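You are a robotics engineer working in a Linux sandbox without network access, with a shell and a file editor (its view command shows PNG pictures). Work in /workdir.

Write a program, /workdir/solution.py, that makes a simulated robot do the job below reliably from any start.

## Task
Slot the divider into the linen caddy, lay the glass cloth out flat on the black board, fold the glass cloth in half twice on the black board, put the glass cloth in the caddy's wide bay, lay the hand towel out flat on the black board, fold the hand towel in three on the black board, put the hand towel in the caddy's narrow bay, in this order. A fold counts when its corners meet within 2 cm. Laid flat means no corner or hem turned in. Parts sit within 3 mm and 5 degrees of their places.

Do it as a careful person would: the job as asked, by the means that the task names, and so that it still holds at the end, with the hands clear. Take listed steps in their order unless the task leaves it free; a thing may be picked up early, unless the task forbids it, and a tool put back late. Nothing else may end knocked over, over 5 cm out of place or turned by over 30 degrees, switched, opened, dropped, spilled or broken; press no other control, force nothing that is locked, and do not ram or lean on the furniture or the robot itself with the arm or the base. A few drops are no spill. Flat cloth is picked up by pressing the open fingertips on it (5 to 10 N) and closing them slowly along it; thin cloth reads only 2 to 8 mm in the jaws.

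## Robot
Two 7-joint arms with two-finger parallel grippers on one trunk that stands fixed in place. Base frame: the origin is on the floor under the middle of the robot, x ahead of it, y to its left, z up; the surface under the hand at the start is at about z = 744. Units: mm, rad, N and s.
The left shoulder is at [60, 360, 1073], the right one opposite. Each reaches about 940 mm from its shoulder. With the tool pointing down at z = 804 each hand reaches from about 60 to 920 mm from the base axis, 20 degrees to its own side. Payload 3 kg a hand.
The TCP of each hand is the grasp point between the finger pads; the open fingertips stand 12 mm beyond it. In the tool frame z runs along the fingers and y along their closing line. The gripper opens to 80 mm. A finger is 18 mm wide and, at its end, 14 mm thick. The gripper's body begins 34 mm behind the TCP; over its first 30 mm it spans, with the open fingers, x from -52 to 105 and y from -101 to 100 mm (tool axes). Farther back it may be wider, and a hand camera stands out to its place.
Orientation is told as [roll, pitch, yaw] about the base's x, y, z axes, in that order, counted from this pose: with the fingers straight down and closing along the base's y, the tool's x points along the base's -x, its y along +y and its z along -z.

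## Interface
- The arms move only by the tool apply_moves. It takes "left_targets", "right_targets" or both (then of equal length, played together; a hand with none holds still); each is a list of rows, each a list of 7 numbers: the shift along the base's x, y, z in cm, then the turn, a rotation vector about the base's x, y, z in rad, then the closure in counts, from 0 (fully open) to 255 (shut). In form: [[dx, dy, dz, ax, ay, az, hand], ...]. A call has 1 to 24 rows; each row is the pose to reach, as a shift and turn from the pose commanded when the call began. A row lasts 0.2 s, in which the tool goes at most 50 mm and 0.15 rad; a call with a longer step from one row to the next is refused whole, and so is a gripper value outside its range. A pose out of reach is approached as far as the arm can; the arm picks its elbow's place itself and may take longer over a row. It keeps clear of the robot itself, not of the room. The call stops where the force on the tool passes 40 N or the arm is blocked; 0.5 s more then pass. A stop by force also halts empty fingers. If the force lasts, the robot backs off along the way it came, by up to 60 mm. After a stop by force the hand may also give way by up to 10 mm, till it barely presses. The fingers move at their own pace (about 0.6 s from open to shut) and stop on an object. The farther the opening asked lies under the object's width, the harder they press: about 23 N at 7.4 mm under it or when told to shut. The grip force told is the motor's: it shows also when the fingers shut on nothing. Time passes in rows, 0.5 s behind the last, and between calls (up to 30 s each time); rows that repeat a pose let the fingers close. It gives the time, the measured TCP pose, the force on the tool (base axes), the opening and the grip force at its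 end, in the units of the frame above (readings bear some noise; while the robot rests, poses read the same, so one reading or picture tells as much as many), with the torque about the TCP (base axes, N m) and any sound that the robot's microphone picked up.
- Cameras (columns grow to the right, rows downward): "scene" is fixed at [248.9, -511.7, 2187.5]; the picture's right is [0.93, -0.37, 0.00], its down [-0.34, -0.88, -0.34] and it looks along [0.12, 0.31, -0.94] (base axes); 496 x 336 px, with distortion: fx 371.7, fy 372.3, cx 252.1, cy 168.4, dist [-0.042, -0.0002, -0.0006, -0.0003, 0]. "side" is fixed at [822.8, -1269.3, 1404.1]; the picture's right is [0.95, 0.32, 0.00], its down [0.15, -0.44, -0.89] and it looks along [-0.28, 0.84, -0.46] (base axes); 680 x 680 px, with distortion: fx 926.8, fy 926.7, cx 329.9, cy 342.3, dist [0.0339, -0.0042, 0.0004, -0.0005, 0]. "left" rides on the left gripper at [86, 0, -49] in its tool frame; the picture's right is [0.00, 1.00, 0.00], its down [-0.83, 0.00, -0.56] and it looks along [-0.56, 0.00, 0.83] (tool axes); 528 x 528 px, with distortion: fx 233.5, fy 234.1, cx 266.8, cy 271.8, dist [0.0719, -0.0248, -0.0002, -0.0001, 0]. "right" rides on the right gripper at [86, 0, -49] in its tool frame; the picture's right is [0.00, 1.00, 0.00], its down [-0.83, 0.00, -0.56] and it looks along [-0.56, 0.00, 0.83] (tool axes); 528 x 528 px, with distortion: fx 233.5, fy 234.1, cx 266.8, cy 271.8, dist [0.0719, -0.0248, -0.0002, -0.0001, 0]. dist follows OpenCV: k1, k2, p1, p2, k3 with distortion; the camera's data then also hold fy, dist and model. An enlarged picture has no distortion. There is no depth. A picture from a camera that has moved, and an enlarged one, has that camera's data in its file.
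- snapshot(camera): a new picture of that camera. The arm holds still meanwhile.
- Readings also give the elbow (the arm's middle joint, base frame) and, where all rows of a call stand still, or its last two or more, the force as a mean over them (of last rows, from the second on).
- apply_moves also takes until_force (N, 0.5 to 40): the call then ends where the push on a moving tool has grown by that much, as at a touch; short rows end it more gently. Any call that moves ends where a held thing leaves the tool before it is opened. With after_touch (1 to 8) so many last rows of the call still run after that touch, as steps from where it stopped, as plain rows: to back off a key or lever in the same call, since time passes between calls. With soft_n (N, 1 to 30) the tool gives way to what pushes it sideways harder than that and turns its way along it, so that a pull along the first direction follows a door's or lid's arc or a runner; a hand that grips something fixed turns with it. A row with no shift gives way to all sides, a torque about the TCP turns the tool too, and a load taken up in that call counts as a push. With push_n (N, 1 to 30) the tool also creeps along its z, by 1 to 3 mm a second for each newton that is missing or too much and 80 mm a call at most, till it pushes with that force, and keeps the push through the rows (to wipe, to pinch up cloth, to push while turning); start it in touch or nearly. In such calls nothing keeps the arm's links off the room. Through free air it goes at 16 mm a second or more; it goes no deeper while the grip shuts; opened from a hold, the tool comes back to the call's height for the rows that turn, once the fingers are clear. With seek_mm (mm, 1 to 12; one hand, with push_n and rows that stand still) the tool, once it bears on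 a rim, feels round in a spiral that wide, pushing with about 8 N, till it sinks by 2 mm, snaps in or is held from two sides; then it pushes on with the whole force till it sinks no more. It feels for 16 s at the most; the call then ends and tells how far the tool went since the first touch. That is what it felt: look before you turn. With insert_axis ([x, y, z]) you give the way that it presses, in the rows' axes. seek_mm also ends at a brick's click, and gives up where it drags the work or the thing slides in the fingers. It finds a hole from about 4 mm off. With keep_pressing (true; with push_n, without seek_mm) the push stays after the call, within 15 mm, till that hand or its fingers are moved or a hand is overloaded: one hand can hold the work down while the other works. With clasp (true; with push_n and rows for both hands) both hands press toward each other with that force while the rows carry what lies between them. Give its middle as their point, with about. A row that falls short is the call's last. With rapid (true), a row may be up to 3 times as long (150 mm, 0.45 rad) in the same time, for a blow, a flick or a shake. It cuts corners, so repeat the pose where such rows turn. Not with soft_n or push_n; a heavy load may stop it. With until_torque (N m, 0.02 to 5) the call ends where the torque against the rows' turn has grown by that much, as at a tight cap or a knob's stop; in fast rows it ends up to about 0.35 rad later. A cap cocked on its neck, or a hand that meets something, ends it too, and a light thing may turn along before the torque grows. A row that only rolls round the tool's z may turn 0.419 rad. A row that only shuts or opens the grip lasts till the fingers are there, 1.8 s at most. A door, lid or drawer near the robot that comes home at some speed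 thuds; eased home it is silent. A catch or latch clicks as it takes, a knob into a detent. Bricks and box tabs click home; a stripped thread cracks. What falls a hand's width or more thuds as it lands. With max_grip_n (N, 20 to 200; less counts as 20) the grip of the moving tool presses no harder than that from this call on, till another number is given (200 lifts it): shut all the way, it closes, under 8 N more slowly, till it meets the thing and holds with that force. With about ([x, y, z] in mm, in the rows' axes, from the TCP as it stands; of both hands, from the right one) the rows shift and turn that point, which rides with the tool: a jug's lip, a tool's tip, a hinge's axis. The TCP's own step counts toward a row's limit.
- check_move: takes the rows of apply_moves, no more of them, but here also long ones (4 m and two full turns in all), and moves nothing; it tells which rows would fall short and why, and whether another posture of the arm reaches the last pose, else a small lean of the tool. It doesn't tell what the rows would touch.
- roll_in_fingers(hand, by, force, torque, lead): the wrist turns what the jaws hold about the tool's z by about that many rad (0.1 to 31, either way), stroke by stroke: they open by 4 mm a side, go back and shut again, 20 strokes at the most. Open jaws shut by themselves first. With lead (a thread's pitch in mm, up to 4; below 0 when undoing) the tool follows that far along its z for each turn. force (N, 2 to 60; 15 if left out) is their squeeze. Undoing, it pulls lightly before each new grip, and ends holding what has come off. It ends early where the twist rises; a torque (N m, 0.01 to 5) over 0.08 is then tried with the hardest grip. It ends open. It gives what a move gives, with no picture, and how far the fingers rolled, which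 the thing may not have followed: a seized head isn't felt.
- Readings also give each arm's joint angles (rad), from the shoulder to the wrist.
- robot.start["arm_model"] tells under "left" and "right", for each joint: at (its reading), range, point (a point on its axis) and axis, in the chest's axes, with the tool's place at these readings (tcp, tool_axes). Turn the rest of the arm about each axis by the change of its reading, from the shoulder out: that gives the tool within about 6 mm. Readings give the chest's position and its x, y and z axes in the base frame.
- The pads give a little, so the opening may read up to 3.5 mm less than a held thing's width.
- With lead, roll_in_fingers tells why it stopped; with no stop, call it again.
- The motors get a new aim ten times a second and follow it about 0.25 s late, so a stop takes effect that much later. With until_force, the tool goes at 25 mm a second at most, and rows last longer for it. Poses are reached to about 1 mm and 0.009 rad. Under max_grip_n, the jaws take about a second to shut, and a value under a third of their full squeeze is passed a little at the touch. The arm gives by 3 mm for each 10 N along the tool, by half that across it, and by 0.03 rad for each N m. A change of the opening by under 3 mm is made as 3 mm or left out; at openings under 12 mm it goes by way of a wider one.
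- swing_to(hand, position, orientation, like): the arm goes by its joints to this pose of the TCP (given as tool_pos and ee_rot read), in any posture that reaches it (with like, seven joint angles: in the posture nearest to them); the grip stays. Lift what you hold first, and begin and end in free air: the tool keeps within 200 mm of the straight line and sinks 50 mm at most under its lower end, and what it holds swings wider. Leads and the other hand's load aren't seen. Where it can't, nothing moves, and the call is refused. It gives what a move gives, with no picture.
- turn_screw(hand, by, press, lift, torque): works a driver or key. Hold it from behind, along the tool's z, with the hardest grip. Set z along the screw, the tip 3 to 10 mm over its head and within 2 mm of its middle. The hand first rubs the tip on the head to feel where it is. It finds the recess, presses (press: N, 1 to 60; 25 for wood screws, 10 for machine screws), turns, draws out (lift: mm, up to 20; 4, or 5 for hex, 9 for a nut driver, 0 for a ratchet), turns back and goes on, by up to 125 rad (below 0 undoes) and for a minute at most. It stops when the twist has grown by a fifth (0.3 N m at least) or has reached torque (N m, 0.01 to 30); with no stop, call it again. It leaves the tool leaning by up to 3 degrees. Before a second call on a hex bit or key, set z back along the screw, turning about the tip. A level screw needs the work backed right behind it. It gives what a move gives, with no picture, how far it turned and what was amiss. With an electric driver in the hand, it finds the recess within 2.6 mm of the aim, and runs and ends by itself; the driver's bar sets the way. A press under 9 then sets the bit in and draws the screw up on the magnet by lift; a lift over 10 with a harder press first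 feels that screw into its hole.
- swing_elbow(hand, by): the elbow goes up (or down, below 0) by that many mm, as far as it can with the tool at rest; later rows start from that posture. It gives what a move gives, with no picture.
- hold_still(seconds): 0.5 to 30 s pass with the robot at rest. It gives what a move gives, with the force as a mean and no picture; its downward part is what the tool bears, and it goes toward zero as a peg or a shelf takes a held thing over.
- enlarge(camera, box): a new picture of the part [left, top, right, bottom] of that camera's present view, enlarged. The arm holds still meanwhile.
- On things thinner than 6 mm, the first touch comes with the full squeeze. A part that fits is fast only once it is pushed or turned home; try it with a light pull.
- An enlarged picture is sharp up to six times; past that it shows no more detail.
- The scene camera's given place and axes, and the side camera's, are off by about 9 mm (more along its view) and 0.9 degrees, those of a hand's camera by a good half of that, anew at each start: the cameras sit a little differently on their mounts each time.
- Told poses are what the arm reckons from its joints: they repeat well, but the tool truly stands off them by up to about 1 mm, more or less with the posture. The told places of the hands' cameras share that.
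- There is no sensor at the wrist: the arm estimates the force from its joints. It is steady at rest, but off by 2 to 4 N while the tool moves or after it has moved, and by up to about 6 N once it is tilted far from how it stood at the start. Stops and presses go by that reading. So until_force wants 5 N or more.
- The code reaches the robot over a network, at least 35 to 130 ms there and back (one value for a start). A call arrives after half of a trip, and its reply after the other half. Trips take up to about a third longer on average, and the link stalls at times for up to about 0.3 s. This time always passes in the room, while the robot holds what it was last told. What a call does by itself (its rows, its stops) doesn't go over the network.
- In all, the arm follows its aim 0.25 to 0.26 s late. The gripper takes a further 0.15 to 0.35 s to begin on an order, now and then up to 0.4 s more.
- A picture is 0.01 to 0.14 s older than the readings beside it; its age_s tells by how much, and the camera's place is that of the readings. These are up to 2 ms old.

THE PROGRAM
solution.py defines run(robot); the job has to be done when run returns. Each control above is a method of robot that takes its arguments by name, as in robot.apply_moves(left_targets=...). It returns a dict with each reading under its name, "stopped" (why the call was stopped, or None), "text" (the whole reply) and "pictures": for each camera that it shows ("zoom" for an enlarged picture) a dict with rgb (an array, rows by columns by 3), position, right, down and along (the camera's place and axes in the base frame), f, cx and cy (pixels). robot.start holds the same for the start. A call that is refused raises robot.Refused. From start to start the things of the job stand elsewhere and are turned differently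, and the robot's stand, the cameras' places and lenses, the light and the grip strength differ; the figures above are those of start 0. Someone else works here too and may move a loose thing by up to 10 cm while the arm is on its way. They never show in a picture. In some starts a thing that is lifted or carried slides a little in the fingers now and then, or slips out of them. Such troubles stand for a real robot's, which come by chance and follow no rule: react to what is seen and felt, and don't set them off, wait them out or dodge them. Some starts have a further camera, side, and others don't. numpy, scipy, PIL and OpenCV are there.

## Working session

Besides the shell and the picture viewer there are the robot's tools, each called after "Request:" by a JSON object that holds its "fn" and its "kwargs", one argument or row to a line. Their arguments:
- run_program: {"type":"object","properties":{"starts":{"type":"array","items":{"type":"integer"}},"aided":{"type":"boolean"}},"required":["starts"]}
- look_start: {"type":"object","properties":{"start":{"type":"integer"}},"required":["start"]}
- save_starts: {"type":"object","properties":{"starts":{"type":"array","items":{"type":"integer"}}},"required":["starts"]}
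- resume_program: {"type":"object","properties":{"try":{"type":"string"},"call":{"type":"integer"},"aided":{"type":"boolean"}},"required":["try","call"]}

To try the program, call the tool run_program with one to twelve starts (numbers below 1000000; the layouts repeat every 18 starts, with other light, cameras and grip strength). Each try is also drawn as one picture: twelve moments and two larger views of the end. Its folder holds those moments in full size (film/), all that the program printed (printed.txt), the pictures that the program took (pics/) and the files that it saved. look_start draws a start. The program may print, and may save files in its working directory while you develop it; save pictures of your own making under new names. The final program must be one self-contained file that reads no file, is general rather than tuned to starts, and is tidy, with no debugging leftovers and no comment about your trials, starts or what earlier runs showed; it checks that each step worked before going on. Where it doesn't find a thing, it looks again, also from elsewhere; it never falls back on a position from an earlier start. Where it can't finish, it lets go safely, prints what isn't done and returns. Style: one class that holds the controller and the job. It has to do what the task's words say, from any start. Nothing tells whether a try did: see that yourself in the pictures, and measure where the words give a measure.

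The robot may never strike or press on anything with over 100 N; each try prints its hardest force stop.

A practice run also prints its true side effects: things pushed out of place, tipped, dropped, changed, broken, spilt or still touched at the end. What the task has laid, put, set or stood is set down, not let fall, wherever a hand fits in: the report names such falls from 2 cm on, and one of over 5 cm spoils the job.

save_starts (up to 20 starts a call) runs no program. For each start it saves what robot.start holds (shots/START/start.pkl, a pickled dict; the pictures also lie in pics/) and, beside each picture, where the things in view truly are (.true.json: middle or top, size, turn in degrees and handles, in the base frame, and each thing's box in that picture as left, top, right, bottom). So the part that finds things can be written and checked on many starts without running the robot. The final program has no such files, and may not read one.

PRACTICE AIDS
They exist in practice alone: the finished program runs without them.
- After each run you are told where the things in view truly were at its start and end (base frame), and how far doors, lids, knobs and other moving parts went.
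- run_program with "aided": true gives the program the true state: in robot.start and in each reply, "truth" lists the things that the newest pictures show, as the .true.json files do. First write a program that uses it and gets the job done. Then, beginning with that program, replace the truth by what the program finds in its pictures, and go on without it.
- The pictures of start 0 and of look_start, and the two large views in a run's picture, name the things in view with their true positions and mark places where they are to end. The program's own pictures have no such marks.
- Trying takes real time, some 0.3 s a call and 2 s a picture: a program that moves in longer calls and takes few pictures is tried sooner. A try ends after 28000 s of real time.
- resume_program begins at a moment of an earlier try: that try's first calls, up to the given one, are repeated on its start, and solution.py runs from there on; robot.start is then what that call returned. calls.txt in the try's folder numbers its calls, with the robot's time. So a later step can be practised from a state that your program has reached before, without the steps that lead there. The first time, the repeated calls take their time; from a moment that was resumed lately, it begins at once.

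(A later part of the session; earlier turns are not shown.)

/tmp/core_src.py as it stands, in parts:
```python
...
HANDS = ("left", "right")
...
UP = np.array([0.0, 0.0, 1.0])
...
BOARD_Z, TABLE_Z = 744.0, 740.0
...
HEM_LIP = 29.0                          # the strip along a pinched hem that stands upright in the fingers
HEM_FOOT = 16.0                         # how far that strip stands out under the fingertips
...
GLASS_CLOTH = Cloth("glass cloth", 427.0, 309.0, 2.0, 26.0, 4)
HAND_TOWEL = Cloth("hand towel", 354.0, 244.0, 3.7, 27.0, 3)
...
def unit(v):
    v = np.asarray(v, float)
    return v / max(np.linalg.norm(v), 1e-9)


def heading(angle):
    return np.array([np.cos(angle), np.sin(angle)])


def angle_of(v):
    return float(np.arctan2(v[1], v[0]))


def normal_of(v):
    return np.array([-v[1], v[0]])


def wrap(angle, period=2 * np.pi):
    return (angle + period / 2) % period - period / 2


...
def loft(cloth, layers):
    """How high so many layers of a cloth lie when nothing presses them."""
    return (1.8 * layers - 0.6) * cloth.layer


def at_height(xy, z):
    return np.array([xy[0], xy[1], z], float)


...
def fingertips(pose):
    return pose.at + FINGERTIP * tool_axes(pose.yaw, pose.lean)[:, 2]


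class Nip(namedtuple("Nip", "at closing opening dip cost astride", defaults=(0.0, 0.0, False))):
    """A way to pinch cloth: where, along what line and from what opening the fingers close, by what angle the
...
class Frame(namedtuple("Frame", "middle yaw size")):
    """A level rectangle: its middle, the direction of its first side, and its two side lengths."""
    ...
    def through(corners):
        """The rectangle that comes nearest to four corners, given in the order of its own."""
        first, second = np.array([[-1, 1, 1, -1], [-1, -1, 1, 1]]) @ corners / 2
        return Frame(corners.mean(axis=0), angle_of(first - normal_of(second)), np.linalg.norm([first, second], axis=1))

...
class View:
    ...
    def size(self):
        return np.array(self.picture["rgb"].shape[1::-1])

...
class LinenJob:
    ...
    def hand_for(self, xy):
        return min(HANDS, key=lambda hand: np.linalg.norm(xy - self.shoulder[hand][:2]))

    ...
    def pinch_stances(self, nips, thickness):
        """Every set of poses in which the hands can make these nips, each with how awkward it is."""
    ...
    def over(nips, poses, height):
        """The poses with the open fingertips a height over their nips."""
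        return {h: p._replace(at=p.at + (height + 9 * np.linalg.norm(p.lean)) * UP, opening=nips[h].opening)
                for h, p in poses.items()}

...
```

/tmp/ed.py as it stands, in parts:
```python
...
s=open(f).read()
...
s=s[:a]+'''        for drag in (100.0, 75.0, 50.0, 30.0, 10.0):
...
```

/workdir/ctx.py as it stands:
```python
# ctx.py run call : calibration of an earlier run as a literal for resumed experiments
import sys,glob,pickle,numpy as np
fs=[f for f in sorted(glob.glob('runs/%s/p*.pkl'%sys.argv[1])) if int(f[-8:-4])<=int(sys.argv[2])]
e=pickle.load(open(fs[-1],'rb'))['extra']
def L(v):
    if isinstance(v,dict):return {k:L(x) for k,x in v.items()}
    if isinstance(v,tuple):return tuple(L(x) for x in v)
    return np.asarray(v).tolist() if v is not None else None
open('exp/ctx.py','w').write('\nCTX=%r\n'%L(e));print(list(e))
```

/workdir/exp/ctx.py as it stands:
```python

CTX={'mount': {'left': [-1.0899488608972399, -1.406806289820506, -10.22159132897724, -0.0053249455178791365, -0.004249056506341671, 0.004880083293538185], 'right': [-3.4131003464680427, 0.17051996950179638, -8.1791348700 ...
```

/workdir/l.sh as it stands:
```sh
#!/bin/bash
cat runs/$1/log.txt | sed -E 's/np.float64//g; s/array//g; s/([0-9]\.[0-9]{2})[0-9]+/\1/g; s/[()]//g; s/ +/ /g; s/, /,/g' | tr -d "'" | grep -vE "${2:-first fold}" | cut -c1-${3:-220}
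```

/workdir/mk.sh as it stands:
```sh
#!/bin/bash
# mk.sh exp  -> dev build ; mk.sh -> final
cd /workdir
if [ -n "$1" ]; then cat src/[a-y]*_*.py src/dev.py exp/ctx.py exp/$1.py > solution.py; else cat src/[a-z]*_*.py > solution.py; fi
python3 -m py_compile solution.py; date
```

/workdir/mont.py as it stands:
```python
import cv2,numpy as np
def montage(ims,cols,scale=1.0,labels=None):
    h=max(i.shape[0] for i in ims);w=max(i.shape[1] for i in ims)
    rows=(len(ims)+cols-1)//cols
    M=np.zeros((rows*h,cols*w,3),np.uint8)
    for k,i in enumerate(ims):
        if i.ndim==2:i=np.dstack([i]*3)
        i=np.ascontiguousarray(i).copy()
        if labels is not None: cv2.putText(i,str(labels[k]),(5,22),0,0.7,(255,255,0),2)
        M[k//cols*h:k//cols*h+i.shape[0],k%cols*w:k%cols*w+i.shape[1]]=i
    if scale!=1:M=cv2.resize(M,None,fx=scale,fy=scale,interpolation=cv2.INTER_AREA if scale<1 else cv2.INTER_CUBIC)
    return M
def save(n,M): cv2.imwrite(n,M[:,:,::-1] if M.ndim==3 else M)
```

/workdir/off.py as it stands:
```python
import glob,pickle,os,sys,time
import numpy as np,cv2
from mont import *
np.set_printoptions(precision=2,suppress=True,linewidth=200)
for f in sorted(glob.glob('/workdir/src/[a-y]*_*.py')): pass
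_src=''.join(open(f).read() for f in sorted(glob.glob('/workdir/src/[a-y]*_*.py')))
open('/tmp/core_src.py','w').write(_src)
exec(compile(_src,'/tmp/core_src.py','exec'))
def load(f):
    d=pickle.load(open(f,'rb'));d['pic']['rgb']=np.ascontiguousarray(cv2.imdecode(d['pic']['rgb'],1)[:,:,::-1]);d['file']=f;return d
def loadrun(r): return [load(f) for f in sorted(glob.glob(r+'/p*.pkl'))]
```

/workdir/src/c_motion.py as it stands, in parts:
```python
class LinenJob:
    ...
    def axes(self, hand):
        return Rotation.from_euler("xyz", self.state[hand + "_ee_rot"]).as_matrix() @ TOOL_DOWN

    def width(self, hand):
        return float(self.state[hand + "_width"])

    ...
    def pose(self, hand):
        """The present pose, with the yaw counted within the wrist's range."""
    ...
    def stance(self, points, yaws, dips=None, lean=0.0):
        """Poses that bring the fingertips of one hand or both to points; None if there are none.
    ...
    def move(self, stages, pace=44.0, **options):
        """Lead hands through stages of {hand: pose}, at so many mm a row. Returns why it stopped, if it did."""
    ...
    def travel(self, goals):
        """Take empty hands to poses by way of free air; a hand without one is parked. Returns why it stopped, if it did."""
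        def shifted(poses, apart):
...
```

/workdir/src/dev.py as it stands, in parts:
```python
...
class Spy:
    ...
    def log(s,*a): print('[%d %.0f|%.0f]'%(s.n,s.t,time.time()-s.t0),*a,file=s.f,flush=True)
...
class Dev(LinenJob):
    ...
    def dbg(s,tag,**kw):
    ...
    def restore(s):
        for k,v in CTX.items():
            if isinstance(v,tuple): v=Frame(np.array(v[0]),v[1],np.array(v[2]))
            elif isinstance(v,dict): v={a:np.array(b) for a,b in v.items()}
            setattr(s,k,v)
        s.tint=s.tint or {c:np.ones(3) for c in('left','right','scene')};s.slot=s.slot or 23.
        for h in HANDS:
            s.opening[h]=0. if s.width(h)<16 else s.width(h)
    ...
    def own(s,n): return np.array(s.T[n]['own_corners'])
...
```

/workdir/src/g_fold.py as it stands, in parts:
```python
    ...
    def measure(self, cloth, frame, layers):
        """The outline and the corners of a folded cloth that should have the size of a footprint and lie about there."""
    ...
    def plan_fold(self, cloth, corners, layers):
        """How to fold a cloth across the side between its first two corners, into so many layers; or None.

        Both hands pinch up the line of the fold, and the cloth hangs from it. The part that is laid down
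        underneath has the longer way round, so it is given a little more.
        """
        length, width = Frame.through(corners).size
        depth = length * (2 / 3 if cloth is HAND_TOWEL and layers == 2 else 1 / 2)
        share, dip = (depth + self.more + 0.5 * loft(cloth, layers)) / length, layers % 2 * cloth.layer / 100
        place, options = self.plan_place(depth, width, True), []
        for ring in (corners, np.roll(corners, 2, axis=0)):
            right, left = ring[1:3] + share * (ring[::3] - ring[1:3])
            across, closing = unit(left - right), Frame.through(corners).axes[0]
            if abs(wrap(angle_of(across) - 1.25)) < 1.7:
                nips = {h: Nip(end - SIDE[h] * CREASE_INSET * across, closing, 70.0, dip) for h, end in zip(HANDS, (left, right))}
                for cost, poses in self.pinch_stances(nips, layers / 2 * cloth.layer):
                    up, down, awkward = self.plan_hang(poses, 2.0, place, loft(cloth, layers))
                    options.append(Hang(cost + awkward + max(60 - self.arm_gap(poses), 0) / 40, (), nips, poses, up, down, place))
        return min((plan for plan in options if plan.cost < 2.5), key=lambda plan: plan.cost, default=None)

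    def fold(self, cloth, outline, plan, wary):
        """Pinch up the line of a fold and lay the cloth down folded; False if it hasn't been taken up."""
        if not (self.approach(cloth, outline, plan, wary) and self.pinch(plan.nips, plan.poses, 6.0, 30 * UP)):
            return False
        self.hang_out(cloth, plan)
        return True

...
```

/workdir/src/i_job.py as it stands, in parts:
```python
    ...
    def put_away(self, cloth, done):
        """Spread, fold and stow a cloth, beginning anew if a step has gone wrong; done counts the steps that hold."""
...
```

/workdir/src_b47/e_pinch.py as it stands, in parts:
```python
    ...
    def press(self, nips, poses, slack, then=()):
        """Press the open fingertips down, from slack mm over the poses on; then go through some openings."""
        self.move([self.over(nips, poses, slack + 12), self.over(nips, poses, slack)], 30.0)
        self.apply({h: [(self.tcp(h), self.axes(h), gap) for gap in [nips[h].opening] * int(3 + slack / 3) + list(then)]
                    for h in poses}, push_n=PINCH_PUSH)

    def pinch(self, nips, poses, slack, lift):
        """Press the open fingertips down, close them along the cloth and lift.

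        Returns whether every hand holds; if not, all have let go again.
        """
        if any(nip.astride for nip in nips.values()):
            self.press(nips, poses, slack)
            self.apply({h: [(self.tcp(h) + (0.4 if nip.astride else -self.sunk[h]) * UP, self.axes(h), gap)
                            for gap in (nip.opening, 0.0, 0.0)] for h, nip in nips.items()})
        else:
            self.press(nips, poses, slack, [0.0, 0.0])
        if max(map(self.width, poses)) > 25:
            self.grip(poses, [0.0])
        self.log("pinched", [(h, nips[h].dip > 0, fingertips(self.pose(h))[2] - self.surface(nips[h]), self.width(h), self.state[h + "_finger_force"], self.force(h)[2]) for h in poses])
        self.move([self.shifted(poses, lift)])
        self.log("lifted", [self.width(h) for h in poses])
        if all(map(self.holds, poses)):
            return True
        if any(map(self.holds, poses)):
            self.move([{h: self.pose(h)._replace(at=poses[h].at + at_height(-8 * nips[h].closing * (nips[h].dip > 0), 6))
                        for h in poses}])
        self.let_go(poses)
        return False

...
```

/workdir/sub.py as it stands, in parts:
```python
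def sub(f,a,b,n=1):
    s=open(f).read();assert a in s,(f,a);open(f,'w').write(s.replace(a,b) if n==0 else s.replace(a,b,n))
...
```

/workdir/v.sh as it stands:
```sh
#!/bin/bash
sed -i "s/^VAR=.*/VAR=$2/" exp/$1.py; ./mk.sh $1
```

```bash
cd /workdir && cat > exp/e20.py <<'E'
VAR=0
class Exp(Dev):
    sidepics=('taut','peeled','laid');tries=1;rounds=1;leeway=80
    def lay_hem(s,*a):
        s.dbg('laid');super().lay_hem(*a)
    def fold(s,c,o,p,w):
        global PINCH_PUSH
        PINCH_PUSH=9.5
        try: return super().fold(c,o,p,w)
        finally: PINCH_PUSH=7.
    def main(s):
        s.restore();c=(GLASS_CLOTH,HAND_TOWEL)[VAR//10];s.cur=c.name
        if VAR//10: s.heap=None
        s.put_away(c,[])
E
cp exp/ctx27.txt exp/ctx.py; ./v.sh e20 0
```

```text
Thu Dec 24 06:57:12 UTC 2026
```

Request:
{"fn": "resume_program", "kwargs": {
  "try": "022_start27",
  "call": 137,
  "aided": true
}}

```text
start 27: the program ran to its end; ended at 339 s after 59 calls; force stops 0; side effects: none; picture: runs/049_start27/film.png
truly, at the start (base frame, mm): divider middle [741.0, -730.0, 766.0], turned 18.0 degrees; glass cloth middle [471.0, 39.0, 774.0], its own corners [[492.0, 18.0, 741.0], [493.0, -76.0, 757.0], [534.0, 0.0, 755.0], [405.0, 177.0, 741.0]], 16% lying open; black board top [575.0, -322.0, 744.0], turned -90.0 degrees; caddy's wide bay top [480.0, -836.0, 746.0], turned -90.0 degrees; hand towel middle [689.0, 56.0, 761.0], its own corners [[715.0, 52.0, 743.0], [744.0, -43.0, 765.0], [772.0, 33.0, 761.0], [710.0, 181.0, 746.0]], 31% lying open; caddy's narrow bay top [480.0, -651.0, 746.0], turned -90.0 degrees; linen caddy middle [480.0, -755.0, 767.0], turned -90.0 degrees
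truly, at the end (base frame, mm): divider middle [479.0, -733.0, 772.0], turned 90.0 degrees; glass cloth middle [546.0, -269.0, 749.0], its own corners [[449.0, -359.0, 745.0], [481.0, -375.0, 751.0], [493.0, -389.0, 750.0], [473.0, -369.0, 745.0]], 28% lying open; black board top [575.0, -322.0, 744.0], turned -90.0 degrees; caddy's wide bay top [478.0, -836.0, 746.0], turned -90.0 degrees; hand towel middle [689.0, 56.0, 761.0], its own corners [[715.0, 52.0, 743.0], [744.0, -43.0, 765.0], [772.0, 33.0, 761.0], [710.0, 181.0, 746.0]], 31% lying open; caddy's narrow bay top [478.0, -651.0, 746.0], turned -90.0 degrees
```

```bash
cd /workdir && ./l.sh '049*' 'option' 250; cp exp/ctx19.txt exp/ctx.py; ./v.sh e20 10
```

```text
[9 254|15] flat? [3.2 2.1 2.3 7.1] -7.96 3.44 6.27 1.03 -0.30
[9 254|15] DBG look {} [[813,-419,748],[733,-127,754],[314,-227,746],[399,-531,747]] 1.0
[9 254|15] first fold 0.06
[12 258|20] DBG pair {shown: 1.0,count: 1188} [[813,-419,748],[733,-127,754],[314,-227,746],[399,-531,747]] 1.0
[14 266|52] pinched [left,False,1.70,3.1,5.4,9.3,right,False,1.80,3.5,7.6,9.5]
[15 267|60] lifted [3.1,3.5]
[16 272|86] DBG taut {fold: True} [[287,-474,773],[282,-168,775],[265,-159,771],[267,-471,777]] 0.08
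[19 276|120] laid Framemiddle=[ 529.5,-302.7],yaw=0.04,size=[214.9,313.6] [3.1,0.00,3.5,0.00]
[19 276|120] DBG laid {} [[436,-466,745],[421,-152,747],[417,-149,749],[432,-464,752]] 0.45
[27 284|163] DBG measured {layers: 2,size: [214.9,313.6],errors: [-21.6,5.3,2. ,2.7],blunt: 2.26,strays: 12.3} [[452,-468,745],[432,-155,747],[427,-153,749],[453,-468,751]] 0.5
[27 284|163] second fold None
[31 298|208] slid [ 550.5 -307.7 746.1] [-1.4 0.5 6.4]
[37 302|225] DBG measured {layers: 2,size: [214.9,313.6],errors: [-25.3,3.6,1. ,-0.7],blunt: 1.59,strays: 15.25} [[676,-445,745],[375,-367,747],[372,-370,749],[677,-443,752]] 0.5
[37 302|226] second fold 0.85
[40 306|235] DBG pair {shown: 0.99,count: 1237} [[676,-445,745],[375,-367,747],[372,-370,749],[677,-443,752]] 0.5
[43 314|270] pinched [left,False,2.30,8.0,33.3,10.2,right,False,2.80,4.2,13.8,8.4]
[44 315|277] lifted [6.3,3.8]
[45 318|299] DBG taut {fold: True} [[334,-366,745],[325,-380,778],[314,-396,790],[338,-376,763]] 0.07
[48 322|336] laid Framemiddle=[ 529.6,-272.7],yaw=0.04,size=[157.4,202.7] [6.6,0.07,3.8,0.08]
[48 322|336] DBG laid {} [[441,-363,745],[474,-378,750],[488,-394,747],[466,-371,745]] 0.23
[55 330|375] caddy Framemiddle=[ 477.9,-755.6],yaw=0.00,size=[306.,374.] [[25,25],[20,20]]
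[58 333|383] untwist left 298.14 [-2.43,1.28,2.09,2.41,-1.00,1.68,0.09]
[59 339|392] untwisted [-0.21,-0.51,-0.48,2.50,-0.28,1.12,-0.51]
[59 339|392] DBG measured {layers: 4,size: [157.4,202.7],errors: [ 24.3,6.3,-4.1,-19.4],blunt: 7.16,strays: 33.72} [[449,-359,745],[481,-375,751],[493,-389,750],[473,-369,745]] 0.28
[59 339|392] TROUBLE the glass cloth isnt folded true
[59 339|392] EXC Traceback most recent call last:
 File "solution.py",line 1852,in run
 try: j.main
 ~~~~~~^^
 File "solution.py",line 1876,in main
 s.put_awayc,[]
 ~~~~~~~~~~^^^^^^
 File "solution.py",line 1833,in put_away
 def put_aways,c,d: s.cur=c.name;return super.put_awayc,d
 ~~~~~~~~~~~~~~~~^^^^^
 File "solution.py",line 1774,in put_away
 raise Trouble"the %s has been tried %d times" % cloth.name,attempt + 1
<run_path>.Trouble: the glass cloth has been tried 1 times

[59 339|392] END
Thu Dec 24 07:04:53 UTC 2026
```

Request:
{"fn": "resume_program", "kwargs": {
  "try": "022_start19",
  "call": 96,
  "aided": true
}}

```text
start 19: the program ran to its end; ended at 251 s after 62 calls; force stops 0; side effects: none; picture: runs/050_start19/film.png
truly, at the start (base frame, mm): divider middle [819.0, -449.0, 766.0], turned -4.0 degrees; glass cloth middle [584.0, 359.0, 769.0], its own corners [[599.0, 344.0, 741.0], [591.0, 248.0, 748.0], [627.0, 354.0, 741.0], [517.0, 497.0, 741.0]], 17% lying open; black board top [675.0, -22.0, 744.0], turned -90.0 degrees; caddy's wide bay top [580.0, -536.0, 746.0], turned -90.0 degrees; hand towel middle [802.0, 304.0, 761.0], its own corners [[829.0, 296.0, 743.0], [851.0, 204.0, 771.0], [877.0, 267.0, 758.0], [822.0, 449.0, 749.0]], 32% lying open; caddy's narrow bay top [580.0, -351.0, 746.0], turned -90.0 degrees; linen caddy middle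 [580.0, -455.0, 767.0], turned -90.0 degrees
truly, at the end (base frame, mm): divider middle [580.0, -432.0, 772.0], turned -90.0 degrees; glass cloth middle [584.0, 359.0, 769.0], its own corners [[599.0, 344.0, 741.0], [591.0, 248.0, 748.0], [627.0, 354.0, 741.0], [517.0, 497.0, 741.0]], 17% lying open; black board top [675.0, -22.0, 744.0], turned -90.0 degrees; caddy's wide bay top [580.0, -536.0, 746.0], turned -90.0 degrees; hand towel middle [588.0, -358.0, 756.0], its own corners [[479.0, -290.0, 749.0], [692.0, -309.0, 749.0], [705.0, -419.0, 764.0], [472.0, -388.0, 775.0]], 34% lying open; caddy's narrow bay top [579.0, -351.0, 746.0], turned -90.0 degrees; linen caddy middle [579.0, -455.0, 767.0], turned -90.0 degrees
```

```bash
cd /workdir && ./l.sh '050*' 'option' 250
```

```text
[7 166|18] flat? [ 5.5 -10.6 3.5 6.1] -0.82 3.56 6.28 1.02 -13.47
[7 166|18] DBG look {} [[435,136,752],[431,-110,747],[784,-108,753],[783,125,747]] 1.0
[7 166|18] first fold 0.02
[10 169|25] DBG pair {shown: 1.0,count: 1056} [[435,136,752],[431,-110,747],[784,-108,753],[783,125,747]] 1.0
[12 176|50] pinched [left,False,4.40,5.2,27.8,9.8,right,False,3.50,10.7,25.7,9.2]
[13 177|55] lifted [4.9,9.4]
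[14 180|70] DBG taut {fold: True} [[391,97,912],[407,-148,900],[410,-138,762],[387,100,783]] 0.09
[17 184|100] laid Framemiddle=[663.9,-22.8],yaw=0.04,size=[238.9,241.8] [4.9,0.00,9.1,0.00]
[17 184|100] DBG laid {} [[686,112,760],[680,-134,753],[548,-134,747],[556,111,754]] 0.6
[25 191|132] DBG measured {layers: 2,size: [238.9,241.8],errors: [ 3. ,8.3,-0.5,5.9],blunt: 4.01,strays: 6.25} [[692,111,759],[691,-134,753],[559,-135,747],[565,110,754]] 0.68
[25 191|132] second fold 0.01
[28 194|138] DBG pair {shown: 1.0,count: 1038} [[692,111,759],[691,-134,753],[559,-135,747],[565,110,754]] 0.68
[30 201|165] pinched [left,True,6.11,8.3,16.2,9.4,right,True,7.11,8.6,24.0,8.9]
[31 202|171] lifted [7.8,7.0]
[32 204|187] DBG taut {fold: True} [[479,87,881],[494,-154,879],[483,-157,791],[460,87,792]] 0.12
[34 207|208] laid Framemiddle=[673.9,-22.8],yaw=0.04,size=[120.1,248.9] [7.8,0.00,7.0,0.00]
[34 207|208] DBG laid {} [[704,99,787],[718,-143,785],[641,-147,763],[633,96,769]] 0.28
[41 219|264] caddy Framemiddle=[ 578.1,-455.6],yaw=0.00,size=[306.,374.] [[25,25],[20,20]]
[44 222|272] DBG measured {layers: 3,size: [120.1,248.9],errors: [ 1.7,-7.3,9. ,0.1],blunt: 3.91,strays: 11.23} [[743,98,747],[757,-142,747],[651,-149,763],[649,95,768]] 0.35
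[46 224|277] DBG pair {shown: 1.0,count: 692} [[743,98,747],[757,-142,747],[651,-149,763],[649,95,768]] 0.35
[48 231|304] pinched [right,True,9.63,12.5,25.4,8.9]
[49 232|310] lifted [12.0]
[49 232|310] DBG peeled {w: 12.0} [[739,77,785],[753,-118,747],[648,-121,763],[662,79,820]] 0.27
[53 238|350] DBG carry {w: 11.7,shift: [-0.5,1. ],support: [[13,8],[0,9]]} [[662,-298,1013],[667,-307,826],[693,-412,850],[651,-378,1056]] 0.07
[55 244|392] DBG carry {z: 760.1,f: [-0.1,-1.2,3.6]} [[446,-302,749],[639,-301,749],[661,-408,765],[447,-378,784]] 0.29
[57 247|406] DBG carry {z: 760.1,f: [-2.8,-0.2,-0.7]} [[480,-290,749],[692,-309,749],[705,-419,764],[475,-388,776]] 0.34
[60 250|413] caddy Framemiddle=[ 578. ,-455.7],yaw=0.00,size=[306.,374.] [[25,25],[20,20]]
[62 251|417] DBG stowed {over: -1.67,size: [251.4,125.4],was: [245.2,125.4],area: 0.95} [[479,-290,749],[692,-309,749],[705,-419,764],[472,-388,775]] 0.34
[62 251|417] END
```

```bash
cd /workdir && ls runs/049*/p*.pkl runs/050*/p*.pkl | xargs -n1 basename | tr '\n' ' '; cat pk.py pv.py
```

```text
p0002.pkl p0004.pkl p0006.pkl p0008.pkl p0009.pkl p0011.pkl p0012.pkl p0017.pkl p0018.pkl p0020.pkl p0026.pkl p0027.pkl p0034.pkl p0036.pkl p0037.pkl p0039.pkl p0040.pkl p0046.pkl p0049.pkl p0055.pkl p0057.pkl p0058.pkl p0002.pkl p0004.pkl p0006.pkl p0007.pkl p0009.pkl p0010.pkl p0015.pkl p0016.pkl p0018.pkl p0024.pkl p0025.pkl p0027.pkl p0028.pkl p0033.pkl p0035.pkl p0041.pkl p0043.pkl p0044.pkl p0046.pkl p0050.pkl p0053.pkl p0060.pkl p0062.pkl from off import *
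import os
if os.path.exists("view/a.png"): os.remove("view/a.png")
# pk.py cols size run:n,n,n run:n ...
ims=[];lab=[];S=int(sys.argv[2])
for a in sys.argv[3:]:
    r,ns=a.split(':')
    for n in ns.split(','):
        fs=[f for f in sorted(glob.glob(glob.glob('runs/'+r+('' if 'start' in r else '_*'))[0]+'/p*.pkl')) if int(f[-8:-4])<=int(n)]
        im=load(fs[-1])['pic']['rgb'];im=(255*(im/255.)**.75).astype(np.uint8)
        ims.append(cv2.resize(im,None,fx=S/max(im.shape),fy=S/max(im.shape),interpolation=cv2.INTER_AREA));lab.append(r.replace('_start','/')+':'+n)
save('view/a.png',montage(ims,int(sys.argv[1]),1,lab))
from off import *
import os
if os.path.exists("view/a.png"): os.remove("view/a.png")
# pv.py cols size cam(s) run [lo hi]: raw pictures
ims=[];lab=[]
S=int(sys.argv[2]);lo,hi=(int(sys.argv[5]),int(sys.argv[6])) if len(sys.argv)>5 else (0,9999)
for run in sorted(glob.glob('runs/'+sys.argv[4])):
    for f in sorted(glob.glob(run+'/p*.pkl')):
        if not lo<=int(f[-8:-4])<=hi:continue
        p=load(f)
        if p['cam'] not in sys.argv[3]:continue
        im=p['pic']['rgb'];im=np.clip(im*(110/im.mean()),0,255).astype(np.uint8)
        ims.append(cv2.resize(im,None,fx=S/max(im.shape),fy=S/max(im.shape),interpolation=cv2.INTER_AREA));lab.append(run.split('start')[-1]+':'+f[-8:-4].lstrip('0'))
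save('view/a.png',montage(ims,int(sys.argv[1]),1,lab));print(len(ims))
```

```bash
cd /workdir && python3 pk.py 4 350 049:20,27,37,46,49,58 050:18,25,33,35,44,62
```

```text
(no output)
```

View /workdir/view/a.png

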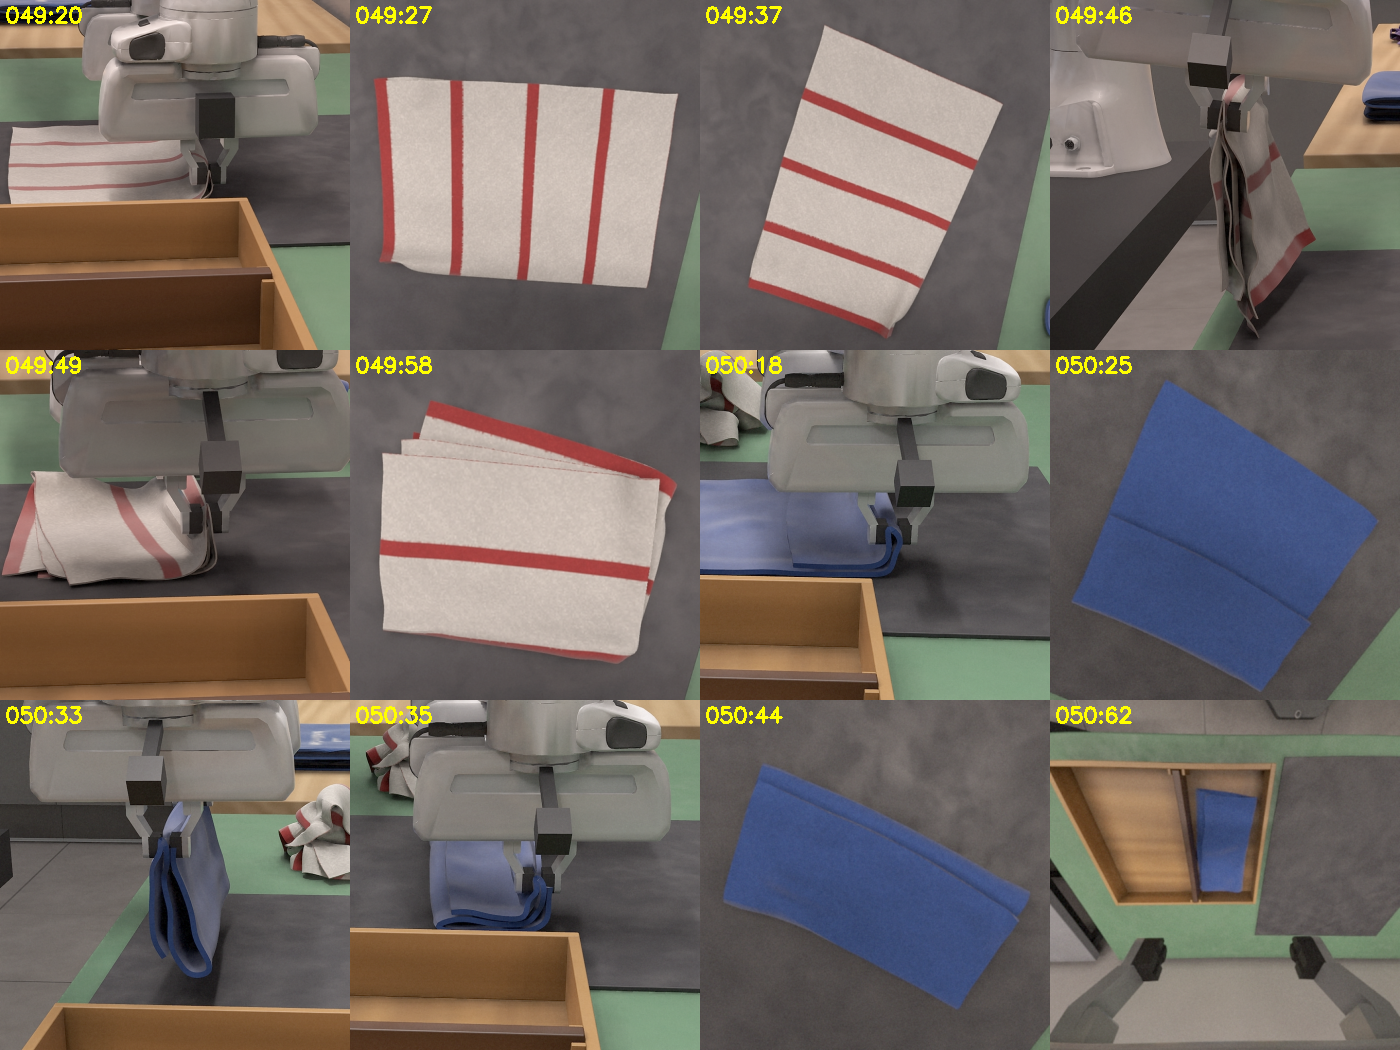

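```bash
cd /workdir && cat > fs.py <<'E'
# fs.py RUNGLOB : each ridge fold: corners relative to the hand (along, across)
from off import *
import re,json
for run in sorted(glob.glob('runs/'+sys.argv[1]),key=lambda r:int(r.split('start')[-1])):
    B=[]
    for blk in re.split(r'^# ',open(run+'/texts.txt').read(),flags=re.M)[1:]:
        g=lambda k:(lambda m:json.loads(m.group(1)) if m else None)(re.search(k+r':? (\[.*\]|[-\d.]+)',blk))
        B.append(dict(n=int(blk.split()[0]),hd=blk.split('\n')[0],G=g('T glass cloth'),T=g('T hand towel'),**{h[0]+k[0]:g(h+'_'+k) for h in HANDS for k in('tool_pos','ee_rot','width')}))
    for i,b in enumerate(B):
        if "push_n" in b['hd'] and 'left_t' in b['hd'] and 'right_t' in b['hd'] and abs((B[i-1]['lw'] or 0)-69.8)<1 and abs((B[i-1]['rw'] or 0)-69.8)<1:
            L,R_=np.array(b['lt'][:2]),np.array(b['rt'][:2]);k=min('GT',key=lambda k:np.linalg.norm(np.mean(b[k],0)[:2]-(L+R_)/2))
            ac=unit(L-R_);al=-normal_of(ac)
            def rel(c,L=L,R_=R_):
                c=np.array(c,float);return c,[(h,(p[:2]-q)@al,(p[:2]-q)@ac*s) for p,(h,q,s) in zip(c,who)]
            c0=np.array(B[i-1][k]);who=[('L',L,1) if (p[:2]-(L+R_)/2)@ac>0 else ('R',R_,-1) for p in c0]
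            print(run[5:],b['n'],k,'span %.0f'%np.linalg.norm(L-R_),'w',B[i+1]['lw'],B[i+1]['rw'],'yaw-off %.2f'%wrap(b['le'][2]-angle_of(ac),np.pi))
            f=lambda r:' '.join('%s%+4.0f/%3.0f'%x for x in r)
            print('   before',f(rel(c0)[1]));print('   pinch ',f(rel(b[k])[1]))
            for bb in B[i+2:i+5]:
                if bb['lt'] and bb['lt'][2]>850 and bb['lw']<20:
                    c=np.array(bb[k]);P={'L':np.array(bb['lt']),'R':np.array(bb['rt'])};a2=unit((P['L']-P['R'])[:2])
                    print('   hang  ',f([(h,np.hypot(P[h][2]-12-p[2],(p[:2]-P[h][:2])@normal_of(a2)),(p[:2]-P[h][:2])@a2*s) for p,(h,_,s) in zip(c,who)]));break
E
python3 fs.py '04[789]*'; python3 fs.py '050*';  ./l.sh '047*' option 200 | tail -12
```

```text
049_start27 14 G span 263 w 3.1 3.5 yaw-off -0.00
   before R+215/ 25 L+215/ 15 L-216/ 29 R-214/ 23
   pinch  R+186/ 28 L+183/ 16 L-181/ 28 R-179/ 26
   hang   R+187/ 26 L+185/ 15 L+189/ 24 R+185/ 22
049_start27 43 G span 151 w 6.3 3.8 yaw-off -0.02
   before R+162/ 25 R-149/ 25 R-151/ 28 R+163/ 22
   pinch  R+142/ 24 R-112/ 29 R-106/ 36 R+140/ 21
   hang   R+158/  4 R+124/ 18 R+113/ 33 R+140/ 14
047_start27 16 G span 161 w 3.8 4.2 yaw-off 0.00
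   before R+152/ 28 R-150/ 27 R-161/ 28 R+153/ 29
   pinch  R+122/ 27 R-118/ 27 R-133/ 28 R+123/ 29
   hang   R+124/ 26 R+116/ 26 R+128/ 28 R+126/ 27
048_start27 14 G span 263 w 2.8 3.5 yaw-off -0.01
   before R+215/ 27 L+218/ 12 L-212/ 30 R-214/ 22
   pinch  R+193/ 28 L+190/ 16 L-183/ 27 R-180/ 26
   hang   R+187/ 35 L+199/  3 L+183/ 31 R+186/ 16
050_start19 12 T span 192 w 4.9 9.4 yaw-off 0.00
   before L-112/ 30 R-110/ 23 R+242/ 13 L+236/ 27
   pinch  L -73/ 33 R -81/ 20 R+217/ 16 L+203/ 36
   hang   L +74/ 35 R +84/ 14 R+222/  4 L+203/ 38
050_start19 30 T span 195 w 7.8 7.0 yaw-off 0.01
   before L +20/ 27 R +20/ 23 R-112/ 24 L-107/ 26
   pinch  L  +6/ 21 R  +8/ 22 R -71/ 28 L -74/ 22
   hang   L +16/ 20 R +15/ 22 R +76/ 24 L +75/ 21
[13 294|28] DBG look {sides: [317.3,211.5,316.8,213.8],blunt: 2.81} [[559,-471,749],[318,-289,754],[308,-283,746],[559,-472,747]] 0.51
[13 294|28] Framemiddle=[ 500.8,-291.9],yaw=2.49,size=[317. ,212.6] Framemiddle=[ 500.,-290.],yaw=2.57,size=[318.6,213.8]
[13 294|28] cost 0.0
[16 308|71] pinched [left,False,2.40,3.8,41.9,6.4,right,False,2.70,4.5,12.6,6.9]
[17 309|77] lifted [3.8,4.2]
[19 311|98] DBG up {w: [3.8,4.2]} [[377,-334,759],[342,-309,772],[350,-317,756],[372,-331,757]] 0.07
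[23 313|118] DBG touch {} [[387,-344,745],[367,-329,752],[368,-330,745],[379,-337,745]] 0.13
[26 315|139] DBG down {w: [3.8,4.2]} [[433,-373,746],[422,-360,756],[417,-361,747],[427,-366,745]] 0.22
[34 323|166] untwist left 283.56 [-2.52,1.17,2.1,2.43,-0.92,1.56,0.02]
[35 327|169] untwisted [-1.19,-0.50,0.40,2.51,0.22,1.10,-0.93]
[35 327|170] DBG look {sides: [159. ,210.4,158.1,213.5],blunt: 3.23} [[433,-373,746],[422,-360,756],[417,-361,746],[426,-366,745]] 0.26
[35 327|170] END
```

```bash
cd /workdir && python3 pk.py 2 680 049:46,49
```

```text
(no output)
```

View /workdir/view/a.png

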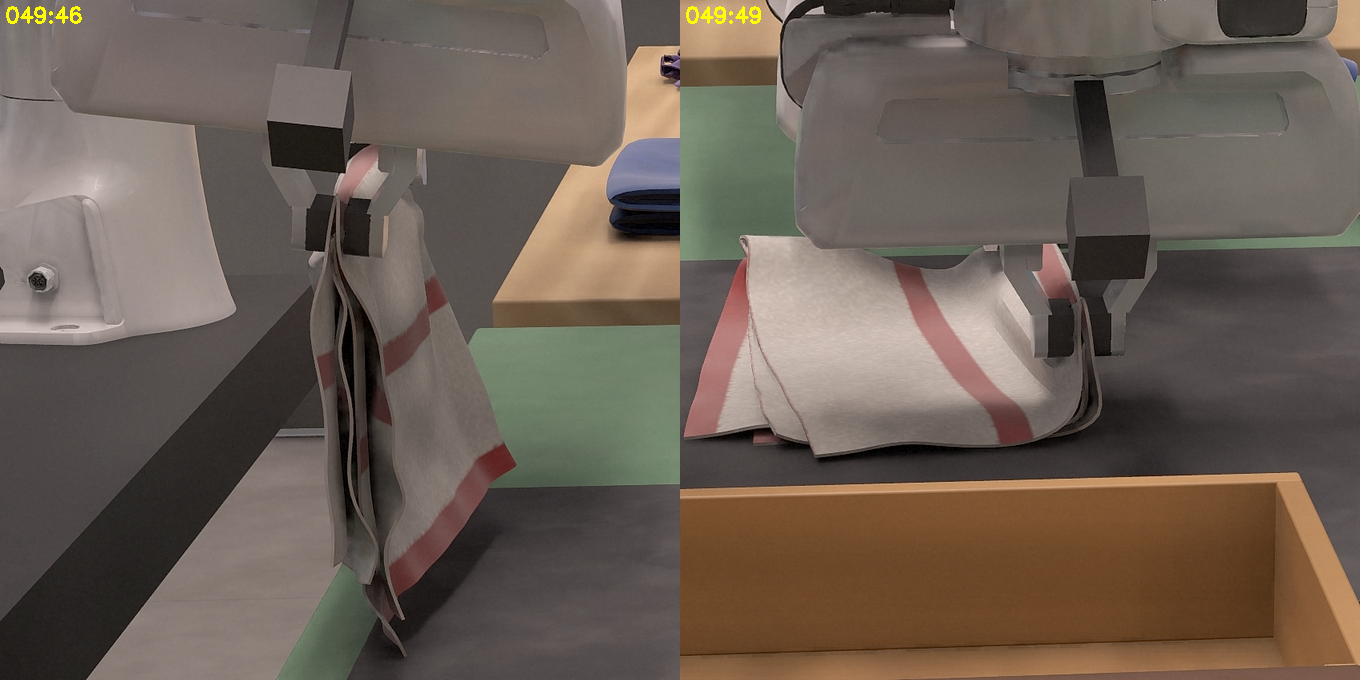

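```bash
cd /workdir && cat > /tmp/p.py <<'E'
from sub import *
sub('src/e_pinch.py','''    def pinch(self, nips, poses, slack, lift):
        """Press the open fingertips down, close them along the cloth and lift.
''','''    def pinch(self, nips, poses, slack, lift, steps=()):
        """Press the open fingertips down, close them along the cloth, by way of some openings, and lift.
''')
sub('src/e_pinch.py','self.press(nips, poses, slack, [0.0, 0.0])','self.press(nips, poses, slack, [*steps, 0.0, 0.0])')
sub('src/g_fold.py','self.pinch(plan.nips, plan.poses, 6.0, 30 * UP))','self.pinch(plan.nips, plan.poses, 6.0, 30 * UP, np.arange(64, 15, -8)))')
sub('src/g_fold.py','''        share, dip = (depth + self.more + 0.5 * loft(cloth, layers)) / length, layers % 2 * cloth.layer / 100
''','''        share, dip = (depth + self.more + 0.5 * loft(cloth, layers) * (layers != 3)) / length, layers % 2 * cloth.layer / 100
''')
E
PYTHONPATH=. python3 /tmp/p.py && echo APPLIED; cp exp/ctx27.txt exp/ctx.py; sed -i 's/PINCH_PUSH=9.5/PINCH_PUSH=8./' exp/e20.py; ./v.sh e20 0
```

```text
APPLIED
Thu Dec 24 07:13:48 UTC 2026
```

Request:
{"fn": "resume_program", "kwargs": {
  "try": "022_start27",
  "call": 137,
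  "aided": true
}}

```text
start 27: the program ran to its end; ended at 352 s after 58 calls; force stops 0; side effects: none; picture: runs/051_start27/film.png
truly, at the start (base frame, mm): divider middle [741.0, -730.0, 766.0], turned 18.0 degrees; glass cloth middle [471.0, 39.0, 774.0], its own corners [[492.0, 18.0, 741.0], [493.0, -76.0, 757.0], [534.0, 0.0, 755.0], [405.0, 177.0, 741.0]], 16% lying open; black board top [575.0, -322.0, 744.0], turned -90.0 degrees; caddy's wide bay top [480.0, -836.0, 746.0], turned -90.0 degrees; hand towel middle [689.0, 56.0, 761.0], its own corners [[715.0, 52.0, 743.0], [744.0, -43.0, 765.0], [772.0, 33.0, 761.0], [710.0, 181.0, 746.0]], 31% lying open; caddy's narrow bay top [480.0, -651.0, 746.0], turned -90.0 degrees; linen caddy middle [480.0, -755.0, 767.0], turned -90.0 degrees
truly, at the end (base frame, mm): divider middle [479.0, -733.0, 772.0], turned 90.0 degrees; glass cloth middle [525.0, -254.0, 751.0], its own corners [[483.0, -301.0, 745.0], [394.0, -283.0, 752.0], [469.0, -380.0, 745.0], [478.0, -374.0, 745.0]], 32% lying open; black board top [575.0, -322.0, 744.0], turned -90.0 degrees; caddy's wide bay top [478.0, -836.0, 746.0], turned -90.0 degrees; hand towel middle [689.0, 56.0, 761.0], its own corners [[715.0, 52.0, 743.0], [744.0, -43.0, 765.0], [772.0, 33.0, 761.0], [710.0, 181.0, 746.0]], 31% lying open; caddy's narrow bay top [478.0, -651.0, 746.0], turned -90.0 degrees
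```

```bash
cd /workdir && ./l.sh '051*' 'option|pair|look|flat|first' 250; python3 fs.py '051*'; python3 pv.py 4 340 side,zoom '051*'
```

```text
[14 276|119] pinched [left,False,1.80,3.5,5.1,6.9,right,False,1.80,3.5,5.4,8.0]
[15 277|128] lifted [2.4,3.5]
[16 281|152] DBG taut {fold: True} [[284,-481,773],[276,-175,763],[246,-157,776],[258,-468,775]] 0.12
[19 284|181] laid Framemiddle=[ 529.5,-302.7],yaw=0.04,size=[214.7,313.4] [2.4,0.0,3.5,0.01]
[19 284|181] DBG laid {} [[441,-475,745],[408,-166,752],[416,-149,749],[433,-464,752]] 0.46
[27 293|224] DBG measured {layers: 2,size: [214.7,313.4],errors: [-0.6,5. ,-6.1,13. ],blunt: 5.62,strays: 9.43} [[470,-483,745],[421,-176,752],[428,-159,749],[465,-473,753]] 0.51
[27 293|224] second fold None
[31 306|264] slid [ 555.3 -307.8 746.1] [-2.9 -0.9 6.1]
[37 312|280] DBG measured {layers: 2,size: [214.7,313.4],errors: [-2.2,4.3,-7.4,10.2],blunt: 5.65,strays: 8.97} [[698,-437,745],[392,-392,752],[378,-380,750],[686,-439,753]] 0.51
[37 312|281] second fold 0.72
[42 328|361] pinched [left,False,2.40,3.1,41.4,8.4,right,False,2.60,10.5,39.0,8.5]
[43 329|371] lifted [3.1,10.1]
[44 331|393] DBG taut {fold: True} [[403,-296,745],[329,-330,747],[283,-392,781],[315,-368,768]] 0.14
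[47 336|434] laid Framemiddle=[ 529.6,-277.7],yaw=0.04,size=[160.3,209.8] [3.1,0.07,10.1,0.07]
[47 336|434] DBG laid {} [[474,-302,745],[384,-285,752],[461,-382,745],[470,-375,745]] 0.29
[54 344|469] caddy Framemiddle=[ 478.5,-756.2],yaw=0.00,size=[306.,374.] [[25,25],[20,20]]
[57 346|475] untwist left 288.02 [-2.49,1.19,2.09,2.42,-0.93,1.60,0.04]
[58 352|482] untwisted [-0.27,-0.51,-0.43,2.51,-0.22,1.10,-0.55]
[58 352|482] DBG measured {layers: 4,size: [160.3,209.8],errors: [-9.3,-0.4,0.3,23.6],blunt: 2.93,strays: 73.53} [[483,-301,745],[394,-283,752],[469,-380,745],[478,-374,745]] 0.32
[58 352|482] TROUBLE the glass cloth isnt folded true
[58 352|482] EXC Traceback most recent call last:
 File "solution.py",line 1852,in run
 try: j.main
 ~~~~~~^^
 File "solution.py",line 1876,in main
 s.put_awayc,[]
 ~~~~~~~~~~^^^^^^
 File "solution.py",line 1833,in put_away
 def put_aways,c,d: s.cur=c.name;return super.put_awayc,d
 ~~~~~~~~~~~~~~~~^^^^^
 File "solution.py",line 1774,in put_away
 raise Trouble"the %s has been tried %d times" % cloth.name,attempt + 1
<run_path>.Trouble: the glass cloth has been tried 1 times

[58 352|482] END
051_start27 14 G span 262 w 2.4 3.5 yaw-off -0.02
   before R+215/ 28 L+217/ 13 L-213/ 30 R-214/ 24
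   pinch  R+187/ 33 L+191/ 14 L-182/ 28 R-178/ 26
   hang   R+187/ 33 L+196/  8 L+186/ 27 R+189/ 19
051_start27 42 G span 158 w 3.1 10.1 yaw-off 0.00
   before R+170/ 21 R-139/ 33 R-155/ 24 R+158/ 25
   pinch  R+148/ 16 R-116/ 30 R-127/ 22 R+133/ 21
   hang   R+182/-69 R+158/-39 R+129/ 20 R+137/ -2
5
```

```bash
cd /workdir && sed -n '163,168p' runs/049*/calls.txt | cut -c1-120; cat > exp/e23.py <<'E'
VAR=0
class Exp(Dev):
    sidepics=('taut','laid');tries=1;rounds=1;leeway=800
    def one(s,c,fr,lay0,lay1,depth,off,op,push=7.,sgn=1,rot=0.):
        global PINCH_PUSH
        PINCH_PUSH=push
        L=fr.size[0];way=sgn*fr.axes[0];at=fr.middle+way*(L/2-depth-off)
        h=s.hand_for(at);nips={h:Nip(at,way,op)}
        cost,poses=min(s.pinch_stances(nips,lay0*c.layer),key=lambda o:o[0]+.05*abs(o[1][h].yaw))
        s.travel(s.over(nips,poses,70));s.robot.snapshot(camera='scene');s.rel('before',h,way)
        s.pinch(nips,poses,6.,30*UP);s.rel('pinch',h,way)
        drop=depth-HEM_LIP;low=HEM_FOOT+.7*loft(c,lay1);drag=50;way=heading(angle_of(way)+rot)
        end=depth/2-HEM_LIP;touch=end-drop-drag-10
        st=lambda x,z:s.stance({h:at_height(fr.middle+x*way,BOARD_Z+z)},{h:poses[h].yaw+rot})
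        s.move([s.shifted([h],drop*UP),st(touch-25,drop+30)],30.);s.dbg('taut');s.rel('hang',h,way)
        s.move([st(x,z) for x,z in((touch,drop),(touch+45+drag,drop-45),(end-40,low+28),(end,low))],30.)
        s.dbg('laid');s.lay_hem([h],way);s.rel('free',h,way)
        return Frame(fr.middle,angle_of(way),np.array([depth,fr.size[1]]))
    def rel(s,tag,h,way):
        P=s.own(s.cur)-fingertips(s.pose(h));s.log('REL',tag,' '.join('%.0f/%.0f/%.0f'%(p[:2]@way,p[:2]@normal_of(way),p[2]) for p in P),'w',s.width(h))
    def main(s):
        s.restore();c=GLASS_CLOTH
        o,cs=s.measure(c,Frame(np.array([535.,-305]),0.04,np.array([214.,313])),2)
        fr=Frame.through(np.roll(cs,1,axis=0))
        op,off,push=[(70,0,7),(56,0,7),(70,5,7),(80,0,7),(62,4,7)][VAR%10]
        p=s.one(c,fr,2,4,fr.size[0]/2,off,op,push,1-2*(VAR//10%2))
        s.measure(c,p,4)
E
./v.sh e23 0
```

```text
163 284.4 s snapshot
164 284.7 s enlarge
165 292.1 s apply_moves
166 293.3 s apply_moves
167 294.9 s apply_moves
168 297.5 s apply_moves
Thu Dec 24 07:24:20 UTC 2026
```

Request:
{"fn": "resume_program", "kwargs": {
  "try": "049_start27",
  "call": 164,
  "aided": true
}}

```text
start 27: the program ran to its end; ended at 307 s after 20 calls; force stops 0; side effects: none; picture: runs/052_start27/film.png
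truly, at the start (base frame, mm): divider middle [741.0, -730.0, 766.0], turned 18.0 degrees; glass cloth middle [471.0, 39.0, 774.0], its own corners [[492.0, 18.0, 741.0], [493.0, -76.0, 757.0], [534.0, 0.0, 755.0], [405.0, 177.0, 741.0]], 16% lying open; black board top [575.0, -322.0, 744.0], turned -90.0 degrees; caddy's wide bay top [480.0, -836.0, 746.0], turned -90.0 degrees; hand towel middle [689.0, 56.0, 761.0], its own corners [[715.0, 52.0, 743.0], [744.0, -43.0, 765.0], [772.0, 33.0, 761.0], [710.0, 181.0, 746.0]], 31% lying open; caddy's narrow bay top [480.0, -651.0, 746.0], turned -90.0 degrees; linen caddy middle [480.0, -755.0, 767.0], turned -90.0 degrees
truly, at the end (base frame, mm): divider middle [479.0, -733.0, 772.0], turned 90.0 degrees; glass cloth middle [546.0, -323.0, 753.0], its own corners [[478.0, -272.0, 745.0], [454.0, -252.0, 751.0], [445.0, -250.0, 757.0], [475.0, -286.0, 745.0]], 24% lying open; black board top [575.0, -322.0, 744.0], turned -90.0 degrees; caddy's wide bay top [478.0, -836.0, 746.0], turned -90.0 degrees; hand towel middle [689.0, 56.0, 761.0], its own corners [[715.0, 52.0, 743.0], [744.0, -43.0, 765.0], [772.0, 33.0, 761.0], [710.0, 181.0, 746.0]], 31% lying open; caddy's narrow bay top [478.0, -651.0, 746.0], turned -90.0 degrees
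```

```bash
cd /workdir && ./v.sh e23 11
```

```text
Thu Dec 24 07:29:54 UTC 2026
```

Request:
{"fn": "resume_program", "kwargs": {
  "try": "049_start27",
  "call": 164,
  "aided": true
}}

```text
start 27: the program ran to its end; ended at 307 s after 20 calls; force stops 0; side effects: none; picture: runs/053_start27/film.png
truly, at the start (base frame, mm): divider middle [741.0, -730.0, 766.0], turned 18.0 degrees; glass cloth middle [471.0, 39.0, 774.0], its own corners [[492.0, 18.0, 741.0], [493.0, -76.0, 757.0], [534.0, 0.0, 755.0], [405.0, 177.0, 741.0]], 16% lying open; black board top [575.0, -322.0, 744.0], turned -90.0 degrees; caddy's wide bay top [480.0, -836.0, 746.0], turned -90.0 degrees; hand towel middle [689.0, 56.0, 761.0], its own corners [[715.0, 52.0, 743.0], [744.0, -43.0, 765.0], [772.0, 33.0, 761.0], [710.0, 181.0, 746.0]], 31% lying open; caddy's narrow bay top [480.0, -651.0, 746.0], turned -90.0 degrees; linen caddy middle [480.0, -755.0, 767.0], turned -90.0 degrees
truly, at the end (base frame, mm): divider middle [479.0, -733.0, 772.0], turned 90.0 degrees; glass cloth middle [541.0, -302.0, 750.0], its own corners [[447.0, -384.0, 749.0], [448.0, -376.0, 745.0], [443.0, -369.0, 745.0], [448.0, -387.0, 758.0]], 26% lying open; black board top [575.0, -322.0, 744.0], turned -90.0 degrees; caddy's wide bay top [478.0, -836.0, 746.0], turned -90.0 degrees; hand towel middle [689.0, 56.0, 761.0], its own corners [[715.0, 52.0, 743.0], [744.0, -43.0, 765.0], [772.0, 33.0, 761.0], [710.0, 181.0, 746.0]], 31% lying open; caddy's narrow bay top [478.0, -651.0, 746.0], turned -90.0 degrees
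```

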